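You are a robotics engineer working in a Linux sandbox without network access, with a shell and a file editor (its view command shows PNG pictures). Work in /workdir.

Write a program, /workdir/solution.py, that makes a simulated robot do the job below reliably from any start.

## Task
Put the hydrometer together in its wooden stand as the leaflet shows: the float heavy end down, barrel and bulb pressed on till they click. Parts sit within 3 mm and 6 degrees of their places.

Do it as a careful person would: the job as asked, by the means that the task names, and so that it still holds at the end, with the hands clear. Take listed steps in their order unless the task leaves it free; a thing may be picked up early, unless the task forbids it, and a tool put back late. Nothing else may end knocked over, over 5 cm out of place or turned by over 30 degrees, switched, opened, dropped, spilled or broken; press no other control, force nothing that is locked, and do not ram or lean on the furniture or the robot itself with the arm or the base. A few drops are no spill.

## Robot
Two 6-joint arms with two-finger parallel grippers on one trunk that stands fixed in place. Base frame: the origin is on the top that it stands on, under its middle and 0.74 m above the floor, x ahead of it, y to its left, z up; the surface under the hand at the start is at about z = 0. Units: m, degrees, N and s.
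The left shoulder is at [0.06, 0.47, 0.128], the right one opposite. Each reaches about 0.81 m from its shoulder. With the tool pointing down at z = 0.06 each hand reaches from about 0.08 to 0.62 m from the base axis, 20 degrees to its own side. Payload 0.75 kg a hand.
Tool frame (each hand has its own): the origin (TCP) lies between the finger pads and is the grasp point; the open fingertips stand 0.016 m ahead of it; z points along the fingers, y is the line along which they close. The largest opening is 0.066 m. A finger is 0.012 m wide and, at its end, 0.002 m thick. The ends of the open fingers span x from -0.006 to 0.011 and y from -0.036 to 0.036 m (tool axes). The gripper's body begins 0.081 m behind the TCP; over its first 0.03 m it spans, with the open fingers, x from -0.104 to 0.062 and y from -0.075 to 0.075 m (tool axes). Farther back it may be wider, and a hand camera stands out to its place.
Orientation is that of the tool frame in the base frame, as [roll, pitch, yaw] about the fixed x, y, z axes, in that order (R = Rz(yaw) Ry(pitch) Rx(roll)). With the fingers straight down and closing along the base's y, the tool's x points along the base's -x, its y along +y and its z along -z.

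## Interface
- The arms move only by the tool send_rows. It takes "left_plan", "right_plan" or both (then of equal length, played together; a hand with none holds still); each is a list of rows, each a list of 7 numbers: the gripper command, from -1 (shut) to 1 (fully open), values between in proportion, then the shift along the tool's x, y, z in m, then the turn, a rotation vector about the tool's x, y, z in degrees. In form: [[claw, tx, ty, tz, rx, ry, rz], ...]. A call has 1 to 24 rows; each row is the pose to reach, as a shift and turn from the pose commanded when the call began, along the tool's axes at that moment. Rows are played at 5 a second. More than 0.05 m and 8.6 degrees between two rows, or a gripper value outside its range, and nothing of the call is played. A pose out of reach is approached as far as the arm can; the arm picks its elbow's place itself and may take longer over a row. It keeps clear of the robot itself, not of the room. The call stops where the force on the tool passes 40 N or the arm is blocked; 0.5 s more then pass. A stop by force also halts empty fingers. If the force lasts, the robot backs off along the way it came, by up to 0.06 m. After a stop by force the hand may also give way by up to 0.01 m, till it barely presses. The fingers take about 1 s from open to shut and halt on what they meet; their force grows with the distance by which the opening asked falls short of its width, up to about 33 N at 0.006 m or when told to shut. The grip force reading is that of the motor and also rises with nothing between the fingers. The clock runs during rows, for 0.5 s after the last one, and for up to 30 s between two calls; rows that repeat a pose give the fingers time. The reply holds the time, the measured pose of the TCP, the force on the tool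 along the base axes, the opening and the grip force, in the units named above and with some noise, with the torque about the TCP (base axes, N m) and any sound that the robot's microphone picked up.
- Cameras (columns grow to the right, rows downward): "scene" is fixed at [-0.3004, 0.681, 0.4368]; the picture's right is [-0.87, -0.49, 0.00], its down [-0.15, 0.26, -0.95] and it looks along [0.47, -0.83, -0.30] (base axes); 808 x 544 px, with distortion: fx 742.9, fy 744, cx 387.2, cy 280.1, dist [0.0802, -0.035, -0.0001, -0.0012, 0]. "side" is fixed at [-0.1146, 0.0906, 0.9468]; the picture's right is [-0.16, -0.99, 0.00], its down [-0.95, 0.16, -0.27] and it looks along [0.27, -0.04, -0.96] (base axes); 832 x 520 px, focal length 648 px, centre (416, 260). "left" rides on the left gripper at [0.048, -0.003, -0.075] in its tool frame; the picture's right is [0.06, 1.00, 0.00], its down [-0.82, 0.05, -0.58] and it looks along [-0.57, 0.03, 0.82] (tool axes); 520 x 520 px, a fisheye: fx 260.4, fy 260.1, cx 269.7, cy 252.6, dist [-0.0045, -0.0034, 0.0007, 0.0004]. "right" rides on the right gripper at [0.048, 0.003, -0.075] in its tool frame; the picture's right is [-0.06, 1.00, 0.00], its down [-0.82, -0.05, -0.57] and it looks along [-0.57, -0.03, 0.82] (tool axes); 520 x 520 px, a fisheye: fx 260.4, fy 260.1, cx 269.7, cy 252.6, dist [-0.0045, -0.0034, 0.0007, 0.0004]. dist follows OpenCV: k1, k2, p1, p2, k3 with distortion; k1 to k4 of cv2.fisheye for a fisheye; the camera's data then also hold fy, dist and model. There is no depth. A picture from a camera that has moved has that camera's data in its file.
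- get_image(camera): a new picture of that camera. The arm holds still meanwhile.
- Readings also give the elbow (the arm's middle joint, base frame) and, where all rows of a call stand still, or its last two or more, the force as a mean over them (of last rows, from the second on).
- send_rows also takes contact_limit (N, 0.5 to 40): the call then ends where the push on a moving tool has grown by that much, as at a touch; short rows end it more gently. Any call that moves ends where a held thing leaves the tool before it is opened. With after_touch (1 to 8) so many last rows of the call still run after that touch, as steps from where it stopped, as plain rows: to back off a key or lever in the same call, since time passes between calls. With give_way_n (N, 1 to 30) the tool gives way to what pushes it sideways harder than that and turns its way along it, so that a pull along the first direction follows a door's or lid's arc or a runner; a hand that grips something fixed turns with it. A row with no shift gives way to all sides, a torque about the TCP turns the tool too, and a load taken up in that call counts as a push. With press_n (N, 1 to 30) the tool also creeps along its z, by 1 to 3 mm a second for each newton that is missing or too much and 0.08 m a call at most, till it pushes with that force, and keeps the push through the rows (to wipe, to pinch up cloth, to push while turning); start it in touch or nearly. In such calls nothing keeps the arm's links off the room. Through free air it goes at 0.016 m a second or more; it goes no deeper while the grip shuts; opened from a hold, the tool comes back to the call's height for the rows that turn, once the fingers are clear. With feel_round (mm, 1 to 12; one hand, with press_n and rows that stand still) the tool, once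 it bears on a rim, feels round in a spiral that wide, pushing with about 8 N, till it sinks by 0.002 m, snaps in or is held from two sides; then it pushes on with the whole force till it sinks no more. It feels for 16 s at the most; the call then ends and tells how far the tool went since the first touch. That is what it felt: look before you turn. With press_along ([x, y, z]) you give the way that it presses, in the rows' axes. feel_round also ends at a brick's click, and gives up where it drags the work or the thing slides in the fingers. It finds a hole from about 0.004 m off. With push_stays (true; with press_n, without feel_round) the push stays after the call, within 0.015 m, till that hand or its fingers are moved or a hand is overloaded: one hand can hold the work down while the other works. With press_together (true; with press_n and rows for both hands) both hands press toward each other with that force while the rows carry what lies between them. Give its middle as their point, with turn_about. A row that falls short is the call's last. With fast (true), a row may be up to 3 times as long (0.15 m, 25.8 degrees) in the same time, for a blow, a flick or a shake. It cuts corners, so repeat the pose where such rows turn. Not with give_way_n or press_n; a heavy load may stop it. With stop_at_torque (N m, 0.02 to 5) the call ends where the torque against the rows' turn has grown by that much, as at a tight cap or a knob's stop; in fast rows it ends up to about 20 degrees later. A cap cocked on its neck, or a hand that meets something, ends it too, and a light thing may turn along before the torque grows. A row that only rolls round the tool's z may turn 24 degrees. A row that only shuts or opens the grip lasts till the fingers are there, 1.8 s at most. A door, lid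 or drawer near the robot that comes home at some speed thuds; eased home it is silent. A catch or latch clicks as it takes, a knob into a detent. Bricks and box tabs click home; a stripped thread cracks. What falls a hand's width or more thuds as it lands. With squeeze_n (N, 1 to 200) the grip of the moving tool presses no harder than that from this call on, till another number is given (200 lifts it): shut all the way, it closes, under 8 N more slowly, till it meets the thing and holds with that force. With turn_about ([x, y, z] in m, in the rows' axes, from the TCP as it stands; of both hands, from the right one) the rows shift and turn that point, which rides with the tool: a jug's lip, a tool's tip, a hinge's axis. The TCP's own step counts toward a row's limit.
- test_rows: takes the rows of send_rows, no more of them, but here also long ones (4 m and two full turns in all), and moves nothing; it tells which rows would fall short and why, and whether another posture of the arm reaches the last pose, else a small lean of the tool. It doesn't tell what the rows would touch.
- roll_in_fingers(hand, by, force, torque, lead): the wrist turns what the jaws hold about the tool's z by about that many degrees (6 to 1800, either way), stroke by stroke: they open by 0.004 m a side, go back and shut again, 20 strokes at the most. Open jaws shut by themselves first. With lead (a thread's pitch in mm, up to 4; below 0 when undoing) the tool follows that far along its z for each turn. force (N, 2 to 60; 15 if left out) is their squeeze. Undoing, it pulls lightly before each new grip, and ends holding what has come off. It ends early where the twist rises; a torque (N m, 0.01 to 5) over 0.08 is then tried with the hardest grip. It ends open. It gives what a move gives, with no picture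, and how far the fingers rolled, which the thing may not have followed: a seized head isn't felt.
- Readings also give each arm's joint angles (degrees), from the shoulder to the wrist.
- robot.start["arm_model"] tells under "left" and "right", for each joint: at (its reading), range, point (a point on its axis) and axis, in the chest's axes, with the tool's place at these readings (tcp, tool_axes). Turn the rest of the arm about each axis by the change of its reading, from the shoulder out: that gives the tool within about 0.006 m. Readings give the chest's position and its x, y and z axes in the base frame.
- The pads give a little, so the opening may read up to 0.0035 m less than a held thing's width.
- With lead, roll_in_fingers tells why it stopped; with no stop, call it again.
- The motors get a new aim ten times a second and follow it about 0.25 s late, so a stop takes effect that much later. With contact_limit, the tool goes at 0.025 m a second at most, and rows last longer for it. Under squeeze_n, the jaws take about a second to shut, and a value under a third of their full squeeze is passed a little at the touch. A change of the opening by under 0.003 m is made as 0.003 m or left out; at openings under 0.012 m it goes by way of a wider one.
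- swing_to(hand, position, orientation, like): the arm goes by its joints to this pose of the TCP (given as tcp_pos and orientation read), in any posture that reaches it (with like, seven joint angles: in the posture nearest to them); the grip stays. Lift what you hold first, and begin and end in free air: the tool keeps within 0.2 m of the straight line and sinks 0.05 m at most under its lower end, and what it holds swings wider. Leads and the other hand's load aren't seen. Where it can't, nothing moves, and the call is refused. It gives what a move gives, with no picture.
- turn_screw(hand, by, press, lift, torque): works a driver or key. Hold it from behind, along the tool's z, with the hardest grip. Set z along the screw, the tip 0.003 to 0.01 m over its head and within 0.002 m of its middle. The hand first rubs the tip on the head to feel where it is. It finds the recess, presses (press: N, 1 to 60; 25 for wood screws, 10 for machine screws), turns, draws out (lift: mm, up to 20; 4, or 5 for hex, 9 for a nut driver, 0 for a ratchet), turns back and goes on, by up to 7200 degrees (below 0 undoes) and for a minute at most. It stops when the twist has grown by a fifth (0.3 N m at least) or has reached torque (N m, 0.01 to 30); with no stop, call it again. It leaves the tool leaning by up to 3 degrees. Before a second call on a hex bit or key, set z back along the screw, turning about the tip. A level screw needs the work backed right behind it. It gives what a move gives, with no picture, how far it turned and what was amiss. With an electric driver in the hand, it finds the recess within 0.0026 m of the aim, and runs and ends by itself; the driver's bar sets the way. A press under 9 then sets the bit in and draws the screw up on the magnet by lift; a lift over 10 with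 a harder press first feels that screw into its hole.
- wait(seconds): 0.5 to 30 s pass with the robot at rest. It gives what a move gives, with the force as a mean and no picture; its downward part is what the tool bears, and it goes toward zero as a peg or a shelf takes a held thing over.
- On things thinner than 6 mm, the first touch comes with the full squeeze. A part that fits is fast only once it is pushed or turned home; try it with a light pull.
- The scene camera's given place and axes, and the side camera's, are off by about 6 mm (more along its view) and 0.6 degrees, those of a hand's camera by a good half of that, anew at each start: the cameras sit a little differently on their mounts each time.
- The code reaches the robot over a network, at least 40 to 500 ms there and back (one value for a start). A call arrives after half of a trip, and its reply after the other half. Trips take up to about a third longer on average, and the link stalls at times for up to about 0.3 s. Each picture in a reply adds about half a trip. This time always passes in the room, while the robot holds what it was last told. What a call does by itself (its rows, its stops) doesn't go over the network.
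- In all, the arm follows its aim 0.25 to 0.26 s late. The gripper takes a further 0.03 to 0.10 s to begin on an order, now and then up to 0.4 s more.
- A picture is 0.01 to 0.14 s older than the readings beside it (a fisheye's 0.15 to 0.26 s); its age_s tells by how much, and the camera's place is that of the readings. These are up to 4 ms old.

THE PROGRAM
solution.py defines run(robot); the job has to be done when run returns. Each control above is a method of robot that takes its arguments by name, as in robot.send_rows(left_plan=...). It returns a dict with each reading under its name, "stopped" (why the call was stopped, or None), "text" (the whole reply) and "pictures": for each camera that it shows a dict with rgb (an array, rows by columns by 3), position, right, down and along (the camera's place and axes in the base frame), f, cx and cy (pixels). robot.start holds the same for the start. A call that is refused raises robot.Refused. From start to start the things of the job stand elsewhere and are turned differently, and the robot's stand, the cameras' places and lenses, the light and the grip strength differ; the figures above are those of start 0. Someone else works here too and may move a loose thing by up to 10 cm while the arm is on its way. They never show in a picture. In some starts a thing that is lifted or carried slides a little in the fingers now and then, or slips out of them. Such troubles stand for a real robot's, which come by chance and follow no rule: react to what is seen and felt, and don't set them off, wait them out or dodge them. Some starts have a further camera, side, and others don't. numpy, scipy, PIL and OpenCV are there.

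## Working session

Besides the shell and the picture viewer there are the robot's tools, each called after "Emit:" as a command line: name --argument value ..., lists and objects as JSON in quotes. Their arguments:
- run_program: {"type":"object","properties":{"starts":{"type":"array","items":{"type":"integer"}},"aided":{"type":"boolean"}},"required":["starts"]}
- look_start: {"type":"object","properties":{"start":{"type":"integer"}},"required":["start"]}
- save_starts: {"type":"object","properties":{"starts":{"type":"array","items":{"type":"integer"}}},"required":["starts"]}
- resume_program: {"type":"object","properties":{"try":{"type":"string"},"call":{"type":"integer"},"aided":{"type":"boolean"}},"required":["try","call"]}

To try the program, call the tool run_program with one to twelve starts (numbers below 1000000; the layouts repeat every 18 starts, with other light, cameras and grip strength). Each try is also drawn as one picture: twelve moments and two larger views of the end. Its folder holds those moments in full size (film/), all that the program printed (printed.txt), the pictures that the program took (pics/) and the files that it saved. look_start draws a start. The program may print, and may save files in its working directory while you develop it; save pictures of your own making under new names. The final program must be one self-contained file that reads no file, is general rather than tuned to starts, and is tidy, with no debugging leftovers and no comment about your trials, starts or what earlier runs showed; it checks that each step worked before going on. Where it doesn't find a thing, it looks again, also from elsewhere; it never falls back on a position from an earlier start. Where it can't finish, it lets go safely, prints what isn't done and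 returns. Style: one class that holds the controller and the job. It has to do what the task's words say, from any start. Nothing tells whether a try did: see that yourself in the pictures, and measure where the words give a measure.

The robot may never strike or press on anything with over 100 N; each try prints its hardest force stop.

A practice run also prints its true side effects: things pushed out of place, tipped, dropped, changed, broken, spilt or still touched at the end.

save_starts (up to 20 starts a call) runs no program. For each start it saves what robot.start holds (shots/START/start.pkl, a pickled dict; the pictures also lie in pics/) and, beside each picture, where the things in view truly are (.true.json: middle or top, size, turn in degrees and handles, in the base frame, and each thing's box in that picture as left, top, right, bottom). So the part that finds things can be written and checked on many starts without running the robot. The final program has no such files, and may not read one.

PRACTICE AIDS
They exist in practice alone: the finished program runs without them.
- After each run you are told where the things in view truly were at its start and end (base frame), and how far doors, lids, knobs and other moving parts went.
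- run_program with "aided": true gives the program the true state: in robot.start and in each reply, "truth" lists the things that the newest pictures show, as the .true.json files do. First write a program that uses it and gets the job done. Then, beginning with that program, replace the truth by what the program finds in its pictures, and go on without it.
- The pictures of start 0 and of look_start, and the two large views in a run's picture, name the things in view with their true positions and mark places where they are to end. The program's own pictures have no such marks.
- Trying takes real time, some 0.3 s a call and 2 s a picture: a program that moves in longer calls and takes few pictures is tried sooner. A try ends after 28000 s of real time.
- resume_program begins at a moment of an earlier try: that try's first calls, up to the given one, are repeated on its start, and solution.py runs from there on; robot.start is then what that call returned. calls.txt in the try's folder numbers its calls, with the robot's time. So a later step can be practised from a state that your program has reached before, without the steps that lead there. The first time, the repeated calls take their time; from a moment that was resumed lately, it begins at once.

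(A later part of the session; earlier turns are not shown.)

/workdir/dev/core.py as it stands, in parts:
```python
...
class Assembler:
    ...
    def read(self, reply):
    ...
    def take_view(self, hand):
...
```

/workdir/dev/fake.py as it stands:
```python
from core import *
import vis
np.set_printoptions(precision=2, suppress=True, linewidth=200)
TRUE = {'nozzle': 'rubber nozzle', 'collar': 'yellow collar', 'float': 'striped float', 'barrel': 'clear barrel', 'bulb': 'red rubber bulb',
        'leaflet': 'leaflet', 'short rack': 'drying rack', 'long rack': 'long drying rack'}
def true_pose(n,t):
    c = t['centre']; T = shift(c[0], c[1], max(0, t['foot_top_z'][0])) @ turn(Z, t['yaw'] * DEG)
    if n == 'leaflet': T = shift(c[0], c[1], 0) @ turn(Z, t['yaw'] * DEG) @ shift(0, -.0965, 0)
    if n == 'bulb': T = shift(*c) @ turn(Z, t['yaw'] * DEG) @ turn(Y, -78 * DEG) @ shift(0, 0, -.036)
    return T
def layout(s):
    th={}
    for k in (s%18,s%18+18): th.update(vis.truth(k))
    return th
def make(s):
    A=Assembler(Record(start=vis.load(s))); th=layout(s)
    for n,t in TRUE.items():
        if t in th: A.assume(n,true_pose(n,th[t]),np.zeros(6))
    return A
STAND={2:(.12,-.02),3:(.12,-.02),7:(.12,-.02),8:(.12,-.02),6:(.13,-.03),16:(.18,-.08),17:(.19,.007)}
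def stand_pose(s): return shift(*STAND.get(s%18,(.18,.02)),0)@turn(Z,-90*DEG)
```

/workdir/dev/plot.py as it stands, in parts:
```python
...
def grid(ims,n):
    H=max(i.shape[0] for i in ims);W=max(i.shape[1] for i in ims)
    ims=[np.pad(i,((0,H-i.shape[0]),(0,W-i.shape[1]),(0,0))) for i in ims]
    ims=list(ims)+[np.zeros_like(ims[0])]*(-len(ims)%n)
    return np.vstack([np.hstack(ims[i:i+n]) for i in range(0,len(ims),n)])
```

Emit:
run_program --starts '[108,109,110,111,112,113,114,115,116]' --aided true

```text
start 108: the program ran to its end; ended at 53 s after 27 calls; force stops 0; side effects: none; picture: runs/019_start108/film.png
truly, at the start (base frame, m): rubber nozzle middle [0.102, 0.014, 0.03], turned 128.0 degrees; yellow collar middle [0.047, -0.171, 0.007], turned 114.0 degrees; striped float middle [0.16, -0.135, 0.056], turned -90.0 degrees; clear barrel middle [0.23, 0.239, 0.076], turned -126.0 degrees; red rubber bulb middle [0.261, -0.094, 0.023], turned 74.0 degrees; leaflet middle [0.456, -0.037, 0.133], turned -103.0 degrees; drying rack middle [0.203, 0.203, 0.025], turned -126.0 degrees; long drying rack middle [0.16, -0.22, 0.02], turned -90.0 degrees
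truly, at the end (base frame, m): rubber nozzle middle [0.102, 0.014, 0.03], turned 128.0 degrees; yellow collar middle [0.047, -0.171, 0.007], turned 114.0 degrees; striped float middle [0.16, -0.135, 0.056], turned -90.0 degrees; clear barrel middle [0.23, 0.239, 0.076], turned -126.0 degrees; red rubber bulb middle [0.261, -0.094, 0.023], turned 74.0 degrees; long drying rack middle [0.16, -0.22, 0.02], turned -90.0 degrees; leaflet middle [0.456, -0.037, 0.133], turned -103.0 degrees; drying rack middle [0.203, 0.203, 0.025], turned -126.0 degrees
left [0.19 0.2  0.26] [-67.  -5.  90.   4. 105.  24.]
left [0.19 0.04 0.27] [-73.  21.  53.  -0. 106.  17.]
left [0.2  0.15 0.27] [-66.  -1.  84.  -0.  97. -66.]
left [0.2  0.15 0.27] [-66.  -2.  83.   0.  98. 113.]
right [ 0.19 -0.2   0.26] [ 67.  -5.  90.  -4. 105. -24.]
right [ 0.19 -0.04  0.27] [ 73.  21.  54.  -0. 106. -16.]
right [ 0.2  -0.15  0.27] [66. -1. 84.  0. 98. 66.]
right [ 0.2  -0.15  0.27] [  67.   -1.   84.   -0.   98. -113.]

start 109: the program ran to its end; ended at 55 s after 27 calls; force stops 0; side effects: none; picture: runs/019_start109/film.png
truly, at the start (base frame, m): rubber nozzle middle [0.25, -0.071, 0.03], turned -109.0 degrees; yellow collar middle [0.152, -0.044, 0.013], turned 2.0 degrees; striped float middle [0.16, -0.135, 0.056], turned -90.0 degrees; clear barrel middle [0.186, 0.289, 0.076], turned -88.0 degrees; red rubber bulb middle [0.042, -0.167, 0.023], turned -165.0 degrees; leaflet middle [0.468, -0.068, 0.133], turned -87.0 degrees; long drying rack middle [0.16, -0.22, 0.02], turned -90.0 degrees; drying rack middle [0.187, 0.244, 0.025], turned -88.0 degrees
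truly, at the end (base frame, m): rubber nozzle middle [0.25, -0.071, 0.03], turned -109.0 degrees; yellow collar middle [0.152, -0.044, 0.013], turned 2.0 degrees; striped float middle [0.16, -0.135, 0.056], turned -90.0 degrees; clear barrel middle [0.186, 0.289, 0.076], turned -88.0 degrees; red rubber bulb middle [0.042, -0.167, 0.023], turned -165.0 degrees; long drying rack middle [0.16, -0.22, 0.02], turned -90.0 degrees; leaflet middle [0.468, -0.068, 0.133], turned -87.0 degrees; drying rack middle [0.187, 0.244, 0.025], turned -88.0 degrees
left [0.19 0.2  0.26] [-67.  -5.  91.   4. 105.  24.]
left [0.19 0.04 0.27] [-73.  21.  54.  -0. 106.  16.]
left [0.2  0.15 0.27] [-66.  -1.  83.  -0.  98. -66.]
left [0.2  0.15 0.27] [-66.  -2.  84.   0.  98. 114.]
right [ 0.19 -0.2   0.26] [ 66.  -5.  91.  -4. 105. -24.]
right [ 0.19 -0.04  0.27] [ 73.  21.  54.   0. 106. -17.]
right [ 0.2  -0.15  0.27] [67. -1. 84. -0. 97. 67.]
right [ 0.2  -0.15  0.27] [  66.   -2.   83.    0.   98. -114.]

start 110: the program ran to its end; ended at 51 s after 27 calls; force stops 0; side effects: none; picture: runs/019_start110/film.png
truly, at the start (base frame, m): rubber nozzle middle [0.217, 0.019, 0.03], turned 17.0 degrees; yellow collar middle [0.115, 0.038, 0.015], turned -49.0 degrees; striped float middle [0.119, 0.158, 0.056], turned 122.0 degrees; clear barrel middle [0.037, -0.259, 0.076], turned 101.0 degrees; red rubber bulb middle [0.273, 0.152, 0.023], turned 13.0 degrees; long drying rack middle [0.075, 0.231, 0.02], turned 122.0 degrees; drying rack middle [0.028, -0.215, 0.025], turned 101.0 degrees
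truly, at the end (base frame, m): rubber nozzle middle [0.217, 0.019, 0.03], turned 17.0 degrees; yellow collar middle [0.115, 0.038, 0.015], turned -49.0 degrees; striped float middle [0.119, 0.158, 0.056], turned 122.0 degrees; clear barrel middle [0.037, -0.259, 0.076], turned 101.0 degrees; red rubber bulb middle [0.273, 0.152, 0.023], turned 13.0 degrees; drying rack middle [0.028, -0.215, 0.025], turned 101.0 degrees; long drying rack middle [0.075, 0.231, 0.02], turned 122.0 degrees
left [0.19 0.2  0.26] [-67.  -5.  91.   4. 105.  24.]
left [0.19 0.04 0.27] [-73.  21.  54.  -0. 106.  17.]
left [0.2  0.15 0.27] [-66.  -2.  83.   0.  98. -66.]
left [0.2  0.15 0.27] [-66.  -1.  84.  -0.  98. 113.]
right [ 0.19 -0.2   0.26] [ 67.  -5.  90.  -4. 105. -24.]
right [ 0.19 -0.04  0.27] [ 73.  21.  54.   0. 106. -17.]
right [ 0.2  -0.15  0.27] [66. -1. 83. -0. 98. 66.]
right [ 0.2  -0.15  0.27] [  66.   -2.   84.    0.   97. -113.]

start 111: the program ran to its end; ended at 49 s after 27 calls; force stops 0; side effects: none; picture: runs/019_start111/film.png
truly, at the start (base frame, m): rubber nozzle middle [0.251, -0.324, 0.03], turned -127.0 degrees; yellow collar middle [0.219, 0.345, 0.013], turned -135.0 degrees; striped float middle [0.169, 0.139, 0.056], turned 70.0 degrees; clear barrel middle [0.189, -0.225, 0.076], turned 121.0 degrees; red rubber bulb middle [0.041, 0.13, 0.023], turned 11.0 degrees; long drying rack middle [0.198, 0.219, 0.02], turned 70.0 degrees; drying rack middle [0.166, -0.186, 0.025], turned 121.0 degrees
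truly, at the end (base frame, m): rubber nozzle middle [0.251, -0.324, 0.03], turned -127.0 degrees; yellow collar middle [0.219, 0.345, 0.013], turned -135.0 degrees; striped float middle [0.169, 0.139, 0.056], turned 70.0 degrees; clear barrel middle [0.189, -0.225, 0.076], turned 121.0 degrees; red rubber bulb middle [0.041, 0.13, 0.023], turned 11.0 degrees; drying rack middle [0.166, -0.186, 0.025], turned 121.0 degrees; long drying rack middle [0.198, 0.219, 0.02], turned 70.0 degrees; leaflet middle [-0.19, -0.119, 0.133], turned 88.0 degrees
left [0.19 0.2  0.26] [-66.  -5.  90.   4. 105.  24.]
left [0.19 0.04 0.27] [-73.  21.  54.   0. 106.  17.]
left [0.2  0.15 0.27] [-67.  -1.  84.  -0.  98. -67.]
left [0.2  0.15 0.27] [-66.  -2.  84.   0.  98. 114.]
right [ 0.19 -0.2   0.26] [ 67.  -5.  90.  -4. 105. -24.]
right [ 0.19 -0.04  0.27] [ 73.  21.  54.   0. 106. -17.]
right [ 0.2  -0.15  0.27] [66. -1. 83.  0. 98. 66.]
right [ 0.2  -0.15  0.27] [  66.   -2.   84.   -0.   98. -114.]

start 112: the program ran to its end; ended at 53 s after 27 calls; force stops 0; side effects: none; picture: runs/019_start112/film.png
truly, at the start (base frame, m): rubber nozzle middle [0.152, 0.068, 0.038], turned -90.0 degrees; yellow collar middle [0.093, -0.289, 0.007], turned -43.0 degrees; striped float middle [0.232, -0.132, 0.056], turned -96.0 degrees; clear barrel middle [0.13, 0.236, 0.076], turned -107.0 degrees; red rubber bulb middle [0.045, -0.118, 0.023], turned 155.0 degrees; leaflet middle [0.485, 0.054, 0.133], turned -90.0 degrees; long drying rack middle [0.223, -0.217, 0.02], turned -96.0 degrees; drying rack middle [0.117, 0.193, 0.025], turned -107.0 degrees
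truly, at the end (base frame, m): rubber nozzle middle [0.152, 0.068, 0.038], turned -90.0 degrees; yellow collar middle [0.093, -0.289, 0.007], turned -43.0 degrees; striped float middle [0.232, -0.132, 0.056], turned -96.0 degrees; clear barrel middle [0.13, 0.236, 0.076], turned -107.0 degrees; red rubber bulb middle [0.045, -0.118, 0.023], turned 155.0 degrees; long drying rack middle [0.223, -0.217, 0.02], turned -96.0 degrees; leaflet middle [0.485, 0.054, 0.133], turned -90.0 degrees; drying rack middle [0.117, 0.193, 0.025], turned -107.0 degrees
left [0.19 0.2  0.26] [-67.  -5.  90.   4. 105.  24.]
left [0.19 0.04 0.27] [-73.  21.  54.  -0. 106.  17.]
left [0.2  0.15 0.27] [-67.  -2.  84.   0.  98. -67.]
left [0.2  0.15 0.27] [-66.  -1.  84.  -1.  98. 114.]
right [ 0.19 -0.2   0.26] [ 66.  -5.  90.  -4. 105. -24.]
right [ 0.19 -0.04  0.27] [ 74.  21.  54.   0. 106. -17.]
right [ 0.2  -0.15  0.27] [66. -1. 83. -0. 98. 66.]
right [ 0.2  -0.15  0.27] [  67.   -1.   84.    0.   98. -113.]

start 113: the program ran to its end; ended at 50 s after 27 calls; force stops 0; side effects: none; picture: runs/019_start113/film.png
truly, at the start (base frame, m): rubber nozzle middle [0.098, 0.117, 0.03], turned 85.0 degrees; yellow collar middle [0.068, -0.188, 0.007], turned 35.0 degrees; striped float middle [0.187, -0.188, 0.056], turned -62.0 degrees; clear barrel middle [0.041, 0.287, 0.076], turned -60.0 degrees; red rubber bulb middle [0.318, -0.125, 0.023], turned 136.0 degrees; leaflet middle [0.489, -0.06, 0.133], turned -83.0 degrees; long drying rack middle [0.228, -0.263, 0.02], turned -62.0 degrees; drying rack middle [0.063, 0.248, 0.025], turned -60.0 degrees
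truly, at the end (base frame, m): rubber nozzle middle [0.098, 0.117, 0.03], turned 85.0 degrees; yellow collar middle [0.068, -0.188, 0.007], turned 35.0 degrees; striped float middle [0.187, -0.188, 0.056], turned -62.0 degrees; clear barrel middle [0.041, 0.287, 0.076], turned -60.0 degrees; red rubber bulb middle [0.318, -0.125, 0.023], turned 136.0 degrees; long drying rack middle [0.228, -0.263, 0.02], turned -62.0 degrees; leaflet middle [0.489, -0.06, 0.133], turned -83.0 degrees; drying rack middle [0.063, 0.248, 0.025], turned -60.0 degrees
left [0.19 0.2  0.26] [-67.  -5.  90.   4. 105.  24.]
left [0.19 0.04 0.27] [-73.  21.  55.   0. 106.  17.]
left [0.2  0.15 0.27] [-66.  -1.  83.  -0.  98. -66.]
left [0.2  0.15 0.27] [-66.  -2.  84.   0.  97. 114.]
right [ 0.19 -0.2   0.26] [ 67.  -5.  90.  -4. 105. -24.]
right [ 0.19 -0.04  0.27] [ 73.  21.  54.   0. 106. -17.]
right [ 0.2  -0.15  0.27] [66. -1. 83. -0. 98. 66.]
right [ 0.2  -0.15  0.27] [  66.   -2.   84.    0.   98. -113.]

start 114: the program ran to its end; ended at 55 s after 27 calls; force stops 0; side effects: none; picture: runs/019_start114/film.png
truly, at the start (base frame, m): rubber nozzle middle [0.221, 0.086, 0.03], turned 79.0 degrees; yellow collar middle [0.035, -0.123, 0.007], turned 165.0 degrees; striped float middle [0.172, -0.224, 0.056], turned -75.0 degrees; clear barrel middle [0.085, 0.261, 0.076], turned -90.0 degrees; red rubber bulb middle [0.062, -0.234, 0.023], turned 111.0 degrees; leaflet middle [0.426, -0.051, 0.133], turned -100.0 degrees; long drying rack middle [0.194, -0.306, 0.02], turned -75.0 degrees; drying rack middle [0.085, 0.216, 0.025], turned -90.0 degrees
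truly, at the end (base frame, m): rubber nozzle middle [0.221, 0.086, 0.03], turned 79.0 degrees; yellow collar middle [0.035, -0.123, 0.007], turned 165.0 degrees; striped float middle [0.172, -0.224, 0.056], turned -75.0 degrees; clear barrel middle [0.085, 0.261, 0.076], turned -90.0 degrees; red rubber bulb middle [0.062, -0.234, 0.023], turned 111.0 degrees; long drying rack middle [0.194, -0.306, 0.02], turned -75.0 degrees; leaflet middle [0.426, -0.051, 0.133], turned -100.0 degrees; drying rack middle [0.085, 0.216, 0.025], turned -90.0 degrees
left [0.19 0.2  0.26] [-67.  -5.  90.   4. 105.  24.]
left [0.19 0.04 0.26] [-74.  21.  53.  -0. 106.  17.]
left [0.2  0.15 0.27] [-66.  -2.  84.   0.  97. -66.]
left [0.2  0.15 0.27] [-67.  -1.  83.  -1.  98. 113.]
right [ 0.19 -0.2   0.26] [ 67.  -5.  91.  -4. 105. -24.]
right [ 0.19 -0.04  0.27] [ 73.  20.  55.   0. 106. -17.]
right [ 0.2  -0.14  0.27] [66. -1. 82. -0. 98. 66.]
right [ 0.2  -0.15  0.27] [  66.   -2.   84.    0.   98. -113.]

start 115: the program ran to its end; ended at 62 s after 27 calls; force stops 0; side effects: none; picture: runs/019_start115/film.png
truly, at the start (base frame, m): rubber nozzle middle [0.217, 0.096, 0.03], turned 165.0 degrees; yellow collar middle [0.173, -0.067, 0.011], turned -23.0 degrees; striped float middle [0.054, 0.103, 0.056], turned 100.0 degrees; clear barrel middle [0.07, -0.275, 0.076], turned 108.0 degrees; red rubber bulb middle [0.222, 0.307, 0.023], turned 58.0 degrees; long drying rack middle [0.038, 0.186, 0.02], turned 100.0 degrees; drying rack middle [0.056, -0.232, 0.025], turned 108.0 degrees
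truly, at the end (base frame, m): rubber nozzle middle [0.217, 0.096, 0.03], turned 165.0 degrees; yellow collar middle [0.173, -0.067, 0.011], turned -23.0 degrees; striped float middle [0.054, 0.103, 0.056], turned 100.0 degrees; clear barrel middle [0.07, -0.275, 0.076], turned 108.0 degrees; red rubber bulb middle [0.222, 0.307, 0.023], turned 58.0 degrees; drying rack middle [0.056, -0.232, 0.025], turned 108.0 degrees; long drying rack middle [0.038, 0.186, 0.02], turned 100.0 degrees
left [0.19 0.2  0.26] [-67.  -5.  90.   4. 105.  24.]
left [0.19 0.04 0.26] [-73.  21.  54.   0. 106.  17.]
left [0.2  0.15 0.27] [-66.  -2.  84.  -0.  97. -66.]
left [0.2  0.15 0.27] [-66.  -1.  84.   0.  98. 114.]
right [ 0.19 -0.2   0.26] [ 67.  -5.  90.  -4. 105. -24.]
right [ 0.19 -0.04  0.27] [ 73.  21.  54.   0. 106. -17.]
right [ 0.2  -0.15  0.27] [66. -1. 83. -0. 98. 66.]
right [ 0.2  -0.15  0.27] [  66.   -2.   84.    1.   98. -114.]

start 116: the program ran to its end; ended at 57 s after 27 calls; force stops 0; side effects: none; picture: runs/019_start116/film.png
truly, at the start (base frame, m): rubber nozzle middle [0.203, -0.013, 0.03], turned -77.0 degrees; yellow collar middle [0.284, 0.174, 0.007], turned -35.0 degrees; striped float middle [0.14, 0.135, 0.056], turned 90.0 degrees; clear barrel middle [0.013, -0.252, 0.076], turned 70.0 degrees; red rubber bulb middle [0.028, 0.249, 0.023], turned -54.0 degrees; long drying rack middle [0.14, 0.22, 0.02], turned 90.0 degrees; drying rack middle [0.028, -0.21, 0.025], turned 70.0 degrees
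truly, at the end (base frame, m): rubber nozzle middle [0.203, -0.013, 0.03], turned -77.0 degrees; yellow collar middle [0.284, 0.174, 0.007], turned -35.0 degrees; striped float middle [0.14, 0.135, 0.056], turned 90.0 degrees; clear barrel middle [0.013, -0.252, 0.076], turned 70.0 degrees; red rubber bulb middle [0.028, 0.249, 0.023], turned -54.0 degrees; drying rack middle [0.028, -0.21, 0.025], turned 70.0 degrees; long drying rack middle [0.14, 0.22, 0.02], turned 90.0 degrees
left [0.19 0.2  0.26] [-67.  -4.  90.   4. 105.  24.]
left [0.19 0.04 0.27] [-73.  21.  54.  -0. 106.  17.]
left [0.2  0.15 0.27] [-66.  -2.  84.   0.  98. -67.]
left [0.2  0.15 0.27] [-67.  -1.  83.  -0.  98. 114.]
right [ 0.19 -0.2   0.26] [ 67.  -5.  91.  -4. 105. -24.]
right [ 0.19 -0.04  0.27] [ 73.  21.  54.   0. 106. -17.]
right [ 0.2  -0.15  0.27] [66. -2. 84. -0. 97. 66.]
right [ 0.2  -0.15  0.27] [  66.   -1.   83.    0.   98. -114.]
```

Emit:
run_program --starts '[117,118,119,120,121,122,123,124,125]' --aided true

```text
start 117: the program ran to its end; ended at 54 s after 27 calls; force stops 0; side effects: none; picture: runs/020_start117/film.png
truly, at the start (base frame, m): rubber nozzle middle [0.094, -0.006, 0.03], turned 114.0 degrees; yellow collar middle [0.258, -0.086, 0.007], turned 165.0 degrees; striped float middle [0.128, -0.109, 0.056], turned -98.0 degrees; clear barrel middle [0.146, 0.241, 0.076], turned -115.0 degrees; red rubber bulb middle [0.232, -0.3, 0.023], turned -174.0 degrees; leaflet middle [0.445, 0.012, 0.133], turned -100.0 degrees; drying rack middle [0.127, 0.2, 0.025], turned -115.0 degrees; long drying rack middle [0.116, -0.193, 0.02], turned -98.0 degrees
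truly, at the end (base frame, m): rubber nozzle middle [0.094, -0.006, 0.03], turned 114.0 degrees; yellow collar middle [0.258, -0.086, 0.007], turned 165.0 degrees; striped float middle [0.128, -0.109, 0.056], turned -98.0 degrees; clear barrel middle [0.146, 0.241, 0.076], turned -115.0 degrees; red rubber bulb middle [0.232, -0.3, 0.023], turned -174.0 degrees; long drying rack middle [0.116, -0.193, 0.02], turned -98.0 degrees; leaflet middle [0.445, 0.012, 0.133], turned -100.0 degrees; drying rack middle [0.127, 0.2, 0.025], turned -115.0 degrees
left [0.19 0.2  0.26] [-67.  -5.  90.   4. 105.  24.]
left [0.19 0.04 0.27] [-73.  21.  54.   0. 106.  17.]
left [0.2  0.15 0.27] [-67.  -1.  84.  -0.  97. -67.]
left [0.2  0.15 0.27] [-66.  -2.  84.   0.  98. 114.]
right [ 0.19 -0.2   0.26] [ 66.  -5.  90.  -4. 105. -25.]
right [ 0.19 -0.04  0.27] [ 74.  21.  53.   0. 106. -16.]
right [ 0.2  -0.15  0.27] [66. -2. 84. -0. 98. 66.]
right [ 0.2  -0.15  0.27] [  67.   -1.   83.    0.   98. -113.]

start 118: the program ran to its end; ended at 48 s after 27 calls; force stops 0; side effects: none; picture: runs/020_start118/film.png
truly, at the start (base frame, m): rubber nozzle middle [0.054, 0.311, 0.03], turned 105.0 degrees; yellow collar middle [0.242, -0.167, 0.007], turned -96.0 degrees; striped float middle [0.16, -0.135, 0.056], turned -90.0 degrees; clear barrel middle [0.089, 0.207, 0.076], turned -98.0 degrees; red rubber bulb middle [0.037, -0.125, 0.023], turned -17.0 degrees; leaflet middle [0.403, 0.047, 0.133], turned -96.0 degrees; long drying rack middle [0.16, -0.22, 0.02], turned -90.0 degrees; drying rack middle [0.083, 0.163, 0.025], turned -98.0 degrees
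truly, at the end (base frame, m): rubber nozzle middle [0.054, 0.311, 0.03], turned 105.0 degrees; yellow collar middle [0.242, -0.167, 0.007], turned -96.0 degrees; striped float middle [0.16, -0.135, 0.056], turned -90.0 degrees; clear barrel middle [0.089, 0.207, 0.076], turned -98.0 degrees; red rubber bulb middle [0.037, -0.125, 0.023], turned -17.0 degrees; long drying rack middle [0.16, -0.22, 0.02], turned -90.0 degrees; leaflet middle [0.403, 0.047, 0.133], turned -96.0 degrees; drying rack middle [0.083, 0.163, 0.025], turned -98.0 degrees
left [0.19 0.2  0.26] [-67.  -5.  90.   4. 105.  24.]
left [0.19 0.04 0.27] [-73.  21.  54.  -0. 106.  17.]
left [0.2  0.15 0.27] [-66.  -2.  84.   0.  97. -66.]
left [0.2  0.15 0.27] [-66.  -1.  84.  -0.  98. 114.]
right [ 0.19 -0.2   0.26] [ 67.  -5.  90.  -4. 105. -24.]
right [ 0.19 -0.04  0.27] [ 73.  21.  54.  -0. 106. -17.]
right [ 0.2  -0.15  0.27] [66. -1. 83.  0. 98. 66.]
right [ 0.2  -0.15  0.27] [  66.   -2.   84.   -0.   98. -113.]

start 119: the program ran to its end; ended at 48 s after 27 calls; force stops 0; side effects: none; picture: runs/020_start119/film.png
truly, at the start (base frame, m): rubber nozzle middle [0.098, 0.093, 0.03], turned 42.0 degrees; yellow collar middle [0.262, -0.138, 0.007], turned -43.0 degrees; striped float middle [0.16, -0.135, 0.056], turned -90.0 degrees; clear barrel middle [0.117, 0.313, 0.076], turned -72.0 degrees; red rubber bulb middle [0.032, -0.191, 0.023], turned -67.0 degrees; leaflet middle [0.458, -0.068, 0.133], turned -98.0 degrees; long drying rack middle [0.16, -0.22, 0.02], turned -90.0 degrees; drying rack middle [0.132, 0.27, 0.025], turned -72.0 degrees
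truly, at the end (base frame, m): rubber nozzle middle [0.098, 0.093, 0.03], turned 42.0 degrees; yellow collar middle [0.262, -0.138, 0.007], turned -43.0 degrees; striped float middle [0.16, -0.135, 0.056], turned -90.0 degrees; clear barrel middle [0.117, 0.313, 0.076], turned -72.0 degrees; red rubber bulb middle [0.032, -0.191, 0.023], turned -67.0 degrees; long drying rack middle [0.16, -0.22, 0.02], turned -90.0 degrees; leaflet middle [0.458, -0.068, 0.133], turned -98.0 degrees; drying rack middle [0.132, 0.27, 0.025], turned -72.0 degrees
left [0.19 0.2  0.26] [-66.  -5.  90.   4. 105.  24.]
left [0.19 0.04 0.27] [-73.  21.  53.  -0. 106.  17.]
left [0.2  0.15 0.27] [-67.  -1.  84.   0.  97. -66.]
left [0.2  0.15 0.27] [-66.  -2.  83.  -0.  98. 113.]
right [ 0.19 -0.2   0.26] [ 67.  -5.  91.  -4. 105. -24.]
right [ 0.19 -0.04  0.27] [ 74.  21.  54.  -0. 106. -16.]
right [ 0.2  -0.15  0.27] [66. -1. 83.  0. 98. 66.]
right [ 0.2  -0.15  0.27] [  66.   -2.   84.   -0.   98. -113.]

start 120: the program ran to its end; ended at 50 s after 27 calls; force stops 0; side effects: none; picture: runs/020_start120/film.png
truly, at the start (base frame, m): rubber nozzle middle [0.037, 0.312, 0.03], turned 84.0 degrees; yellow collar middle [0.189, -0.043, 0.015], turned 82.0 degrees; striped float middle [0.137, -0.16, 0.056], turned -121.0 degrees; clear barrel middle [0.278, 0.293, 0.076], turned -86.0 degrees; red rubber bulb middle [0.278, -0.17, 0.023], turned 3.0 degrees; leaflet middle [0.476, 0.082, 0.133], turned -100.0 degrees; drying rack middle [0.282, 0.248, 0.025], turned -86.0 degrees; long drying rack middle [0.094, -0.233, 0.02], turned -121.0 degrees
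truly, at the end (base frame, m): rubber nozzle middle [0.037, 0.312, 0.03], turned 84.0 degrees; yellow collar middle [0.189, -0.043, 0.015], turned 82.0 degrees; striped float middle [0.137, -0.16, 0.056], turned -121.0 degrees; clear barrel middle [0.278, 0.293, 0.076], turned -86.0 degrees; red rubber bulb middle [0.278, -0.17, 0.023], turned 3.0 degrees; long drying rack middle [0.094, -0.233, 0.02], turned -121.0 degrees; drying rack middle [0.282, 0.248, 0.025], turned -86.0 degrees; leaflet middle [0.476, 0.082, 0.133], turned -100.0 degrees
left [0.19 0.2  0.26] [-67.  -5.  90.   4. 105.  24.]
left [0.19 0.04 0.26] [-73.  21.  54.  -1. 106.  16.]
left [0.2  0.15 0.27] [-66.  -1.  83.   0.  98. -66.]
left [0.2  0.15 0.27] [-66.  -2.  85.  -0.  97. 113.]
right [ 0.19 -0.2   0.26] [ 67.  -5.  90.  -4. 105. -24.]
right [ 0.19 -0.04  0.27] [ 73.  21.  54.   0. 106. -17.]
right [ 0.2  -0.15  0.27] [66. -1. 83. -0. 98. 66.]
right [ 0.2  -0.15  0.27] [  66.   -2.   84.    0.   98. -114.]

start 121: the program ran to its end; ended at 62 s after 27 calls; force stops 0; side effects: none; picture: runs/020_start121/film.png
truly, at the start (base frame, m): rubber nozzle middle [0.205, 0.164, 0.03], turned -171.0 degrees; yellow collar middle [0.264, -0.206, 0.013], turned -37.0 degrees; striped float middle [0.218, -0.151, 0.056], turned -90.0 degrees; clear barrel middle [0.062, 0.277, 0.076], turned -58.0 degrees; red rubber bulb middle [0.115, -0.174, 0.023], turned -126.0 degrees; leaflet middle [0.444, 0.143, 0.133], turned -107.0 degrees; long drying rack middle [0.218, -0.236, 0.02], turned -90.0 degrees; drying rack middle [0.086, 0.239, 0.025], turned -58.0 degrees
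truly, at the end (base frame, m): rubber nozzle middle [0.205, 0.164, 0.03], turned -171.0 degrees; yellow collar middle [0.264, -0.206, 0.013], turned -37.0 degrees; striped float middle [0.218, -0.151, 0.056], turned -90.0 degrees; clear barrel middle [0.062, 0.277, 0.076], turned -58.0 degrees; red rubber bulb middle [0.115, -0.174, 0.023], turned -126.0 degrees; long drying rack middle [0.218, -0.236, 0.02], turned -90.0 degrees; leaflet middle [0.444, 0.143, 0.133], turned -107.0 degrees; drying rack middle [0.086, 0.239, 0.025], turned -58.0 degrees
left [0.19 0.2  0.26] [-67.  -4.  90.   4. 105.  24.]
left [0.19 0.04 0.27] [-73.  21.  53.  -0. 106.  17.]
left [0.2  0.15 0.27] [-66.  -2.  84.   0.  97. -66.]
left [0.2  0.15 0.27] [-67.  -1.  84.  -0.  98. 113.]
right [ 0.19 -0.2   0.26] [ 67.  -5.  90.  -4. 105. -24.]
right [ 0.19 -0.04  0.27] [ 74.  21.  53.  -0. 106. -17.]
right [ 0.2  -0.15  0.27] [66. -2. 84.  0. 97. 66.]
right [ 0.2  -0.15  0.27] [  67.   -1.   84.   -1.   98. -113.]

start 122: the program ran to its end; ended at 54 s after 27 calls; force stops 0; side effects: none; picture: runs/020_start122/film.png
truly, at the start (base frame, m): rubber nozzle middle [0.092, 0.082, 0.03], turned 123.0 degrees; yellow collar middle [0.142, -0.331, 0.007], turned -76.0 degrees; striped float middle [0.254, -0.173, 0.056], turned -93.0 degrees; clear barrel middle [0.199, 0.314, 0.076], turned -75.0 degrees; red rubber bulb middle [0.103, -0.096, 0.023], turned -168.0 degrees; leaflet middle [0.442, 0.051, 0.133], turned -98.0 degrees; long drying rack middle [0.25, -0.258, 0.02], turned -93.0 degrees; drying rack middle [0.211, 0.271, 0.025], turned -75.0 degrees
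truly, at the end (base frame, m): rubber nozzle middle [0.092, 0.082, 0.03], turned 123.0 degrees; yellow collar middle [0.142, -0.331, 0.007], turned -76.0 degrees; striped float middle [0.254, -0.173, 0.056], turned -93.0 degrees; clear barrel middle [0.199, 0.314, 0.076], turned -75.0 degrees; red rubber bulb middle [0.103, -0.096, 0.023], turned -168.0 degrees; long drying rack middle [0.25, -0.258, 0.02], turned -93.0 degrees; drying rack middle [0.211, 0.271, 0.025], turned -75.0 degrees; leaflet middle [0.442, 0.051, 0.133], turned -98.0 degrees
left [0.19 0.2  0.26] [-67.  -5.  91.   4. 105.  24.]
left [0.19 0.04 0.27] [-74.  21.  54.  -0. 105.  17.]
left [0.2  0.15 0.27] [-66.  -1.  83.   0.  98. -66.]
left [0.2  0.15 0.27] [-67.  -2.  84.  -0.  98. 113.]
right [ 0.19 -0.2   0.26] [ 67.  -5.  90.  -4. 105. -24.]
right [ 0.19 -0.04  0.27] [ 73.  22.  52.   0. 107. -17.]
right [ 0.2  -0.15  0.27] [66. -2. 84. -0. 97. 66.]
right [ 0.2  -0.15  0.27] [  66.   -1.   83.    0.   98. -114.]

start 123: the program ran to its end; ended at 49 s after 27 calls; force stops 0; side effects: none; picture: runs/020_start123/film.png
truly, at the start (base frame, m): rubber nozzle middle [0.061, -0.075, 0.03], turned -43.0 degrees; yellow collar middle [0.254, -0.187, 0.007], turned -48.0 degrees; striped float middle [0.16, -0.135, 0.056], turned -90.0 degrees; clear barrel middle [0.184, 0.319, 0.076], turned -121.0 degrees; red rubber bulb middle [0.009, -0.22, 0.023], turned 126.0 degrees; leaflet middle [0.441, -0.073, 0.133], turned -101.0 degrees; long drying rack middle [0.16, -0.22, 0.02], turned -90.0 degrees; drying rack middle [0.161, 0.28, 0.025], turned -121.0 degrees
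truly, at the end (base frame, m): rubber nozzle middle [0.061, -0.075, 0.03], turned -43.0 degrees; yellow collar middle [0.254, -0.187, 0.007], turned -48.0 degrees; striped float middle [0.16, -0.135, 0.056], turned -90.0 degrees; clear barrel middle [0.184, 0.319, 0.076], turned -121.0 degrees; red rubber bulb middle [0.009, -0.22, 0.023], turned 126.0 degrees; long drying rack middle [0.16, -0.22, 0.02], turned -90.0 degrees; leaflet middle [0.441, -0.073, 0.133], turned -101.0 degrees; drying rack middle [0.161, 0.28, 0.025], turned -121.0 degrees
left [0.19 0.2  0.26] [-67.  -5.  90.   4. 105.  24.]
left [0.19 0.04 0.27] [-73.  21.  53.  -0. 106.  17.]
left [0.2  0.15 0.27] [-66.  -2.  84.   0.  97. -66.]
left [0.2  0.15 0.27] [-66.  -1.  83.  -0.  98. 113.]
right [ 0.19 -0.2   0.26] [ 67.  -5.  90.  -4. 105. -24.]
right [ 0.19 -0.04  0.26] [ 73.  20.  56.   0. 105. -17.]
right [ 0.2  -0.15  0.27] [66. -1. 82. -0. 98. 66.]
right [ 0.2  -0.15  0.27] [  67.   -2.   84.    0.   98. -113.]

start 124: the program ran to its end; ended at 52 s after 27 calls; force stops 0; side effects: none; picture: runs/020_start124/film.png
truly, at the start (base frame, m): rubber nozzle middle [0.12, 0.237, 0.03], turned 112.0 degrees; yellow collar middle [0.277, -0.358, 0.014], turned -124.0 degrees; striped float middle [0.287, -0.241, 0.056], turned -116.0 degrees; clear barrel middle [0.207, 0.167, 0.076], turned -91.0 degrees; red rubber bulb middle [0.052, -0.189, 0.023], turned 43.0 degrees; leaflet middle [0.483, 0.004, 0.133], turned -80.0 degrees; drying rack middle [0.205, 0.122, 0.025], turned -91.0 degrees; long drying rack middle [0.249, -0.317, 0.02], turned -116.0 degrees
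truly, at the end (base frame, m): rubber nozzle middle [0.12, 0.237, 0.03], turned 112.0 degrees; yellow collar middle [0.277, -0.358, 0.014], turned -124.0 degrees; striped float middle [0.287, -0.241, 0.056], turned -116.0 degrees; clear barrel middle [0.207, 0.167, 0.076], turned -91.0 degrees; red rubber bulb middle [0.052, -0.189, 0.023], turned 43.0 degrees; long drying rack middle [0.249, -0.317, 0.02], turned -116.0 degrees; leaflet middle [0.483, 0.004, 0.133], turned -80.0 degrees; drying rack middle [0.205, 0.122, 0.025], turned -91.0 degrees
left [0.19 0.2  0.26] [-67.  -5.  91.   4. 105.  24.]
left [0.19 0.04 0.27] [-73.  21.  54.  -0. 106.  17.]
left [0.2  0.15 0.27] [-66.  -1.  84.   0.  97. -66.]
left [0.2  0.15 0.27] [-66.  -1.  84.  -0.  98. 113.]
right [ 0.19 -0.2   0.26] [ 67.  -5.  90.  -4. 105. -24.]
right [ 0.19 -0.04  0.27] [ 73.  21.  54.   0. 106. -17.]
right [ 0.2  -0.15  0.27] [66. -1. 83. -0. 98. 66.]
right [ 0.2  -0.15  0.27] [  66.   -2.   84.    0.   97. -114.]

start 125: the program ran to its end; ended at 51 s after 27 calls; force stops 0; side effects: none; picture: runs/020_start125/film.png
truly, at the start (base frame, m): rubber nozzle middle [0.225, 0.146, 0.03], turned 129.0 degrees; yellow collar middle [-0.002, -0.168, 0.007], turned 160.0 degrees; striped float middle [0.178, -0.165, 0.056], turned -77.0 degrees; clear barrel middle [0.031, 0.274, 0.076], turned -58.0 degrees; red rubber bulb middle [0.104, 0.002, 0.023], turned 136.0 degrees; leaflet middle [0.455, 0.089, 0.133], turned -70.0 degrees; long drying rack middle [0.197, -0.248, 0.02], turned -77.0 degrees; drying rack middle [0.055, 0.236, 0.025], turned -58.0 degrees
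truly, at the end (base frame, m): rubber nozzle middle [0.225, 0.146, 0.03], turned 129.0 degrees; yellow collar middle [-0.002, -0.168, 0.007], turned 160.0 degrees; striped float middle [0.178, -0.165, 0.056], turned -77.0 degrees; clear barrel middle [0.031, 0.274, 0.076], turned -58.0 degrees; red rubber bulb middle [0.104, 0.002, 0.023], turned 136.0 degrees; long drying rack middle [0.197, -0.248, 0.02], turned -77.0 degrees; leaflet middle [0.455, 0.089, 0.133], turned -70.0 degrees; drying rack middle [0.055, 0.236, 0.025], turned -58.0 degrees
left [0.19 0.2  0.26] [-67.  -5.  91.   4. 105.  24.]
left [0.19 0.04 0.27] [-73.  21.  53.  -0. 106.  17.]
left [0.2  0.15 0.27] [-66.  -2.  84.   0.  98. -66.]
left [0.2  0.15 0.27] [-66.  -2.  84.  -0.  98. 113.]
right [ 0.19 -0.2   0.26] [ 67.  -5.  90.  -4. 105. -24.]
right [ 0.19 -0.04  0.27] [ 73.  21.  54.   0. 106. -17.]
right [ 0.2  -0.15  0.27] [66. -2. 84. -0. 98. 66.]
right [ 0.2  -0.15  0.27] [  66.   -1.   84.    0.   98. -114.]
```

```bash
cd /workdir; cat > dev/surv.py <<'E'
from fake import *
import pickle,glob,sys
from plot import grid
def load(s): return pickle.load(open(glob.glob('/workdir/runs/*_start%d/survey.pkl'%(108+s))[0],'rb'))
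PAL=np.zeros((256,3),np.uint8); PAL[:11]=[(128,128,128),(60,110,60),(30,90,160),(255,255,255),(0,0,0),(0,0,255),(0,230,255),(255,60,0),(0,0,0),(0,255,0),(0,0,0)]; PAL[255]=(80,0,80)
class Replay:
    def __init__(s,D): s.start=D['start']
    def get_image(s,camera): return s.shot
def view_of(A,v):
    A.read(v['reply']); A.robot.shot=v['shot']; return A.take_view(v['hand'])
if __name__=='__main__':
    D=load(int(sys.argv[1])); A=Assembler(Replay(D)); ims=[];ps=[]
    for v in D['views'][:4] if sys.argv[2]=='l' else D['views'][4:]:
        w=view_of(A,v); ims.append(np.ascontiguousarray(w.picture['rgb'][:,:,::-1])); ps.append(PAL[w.paints])
    cv2.imwrite('/workdir/v/a.png',grid(ims+ps,4))
E
cd dev; python surv.py 1 r
```

```text
(no output)
```

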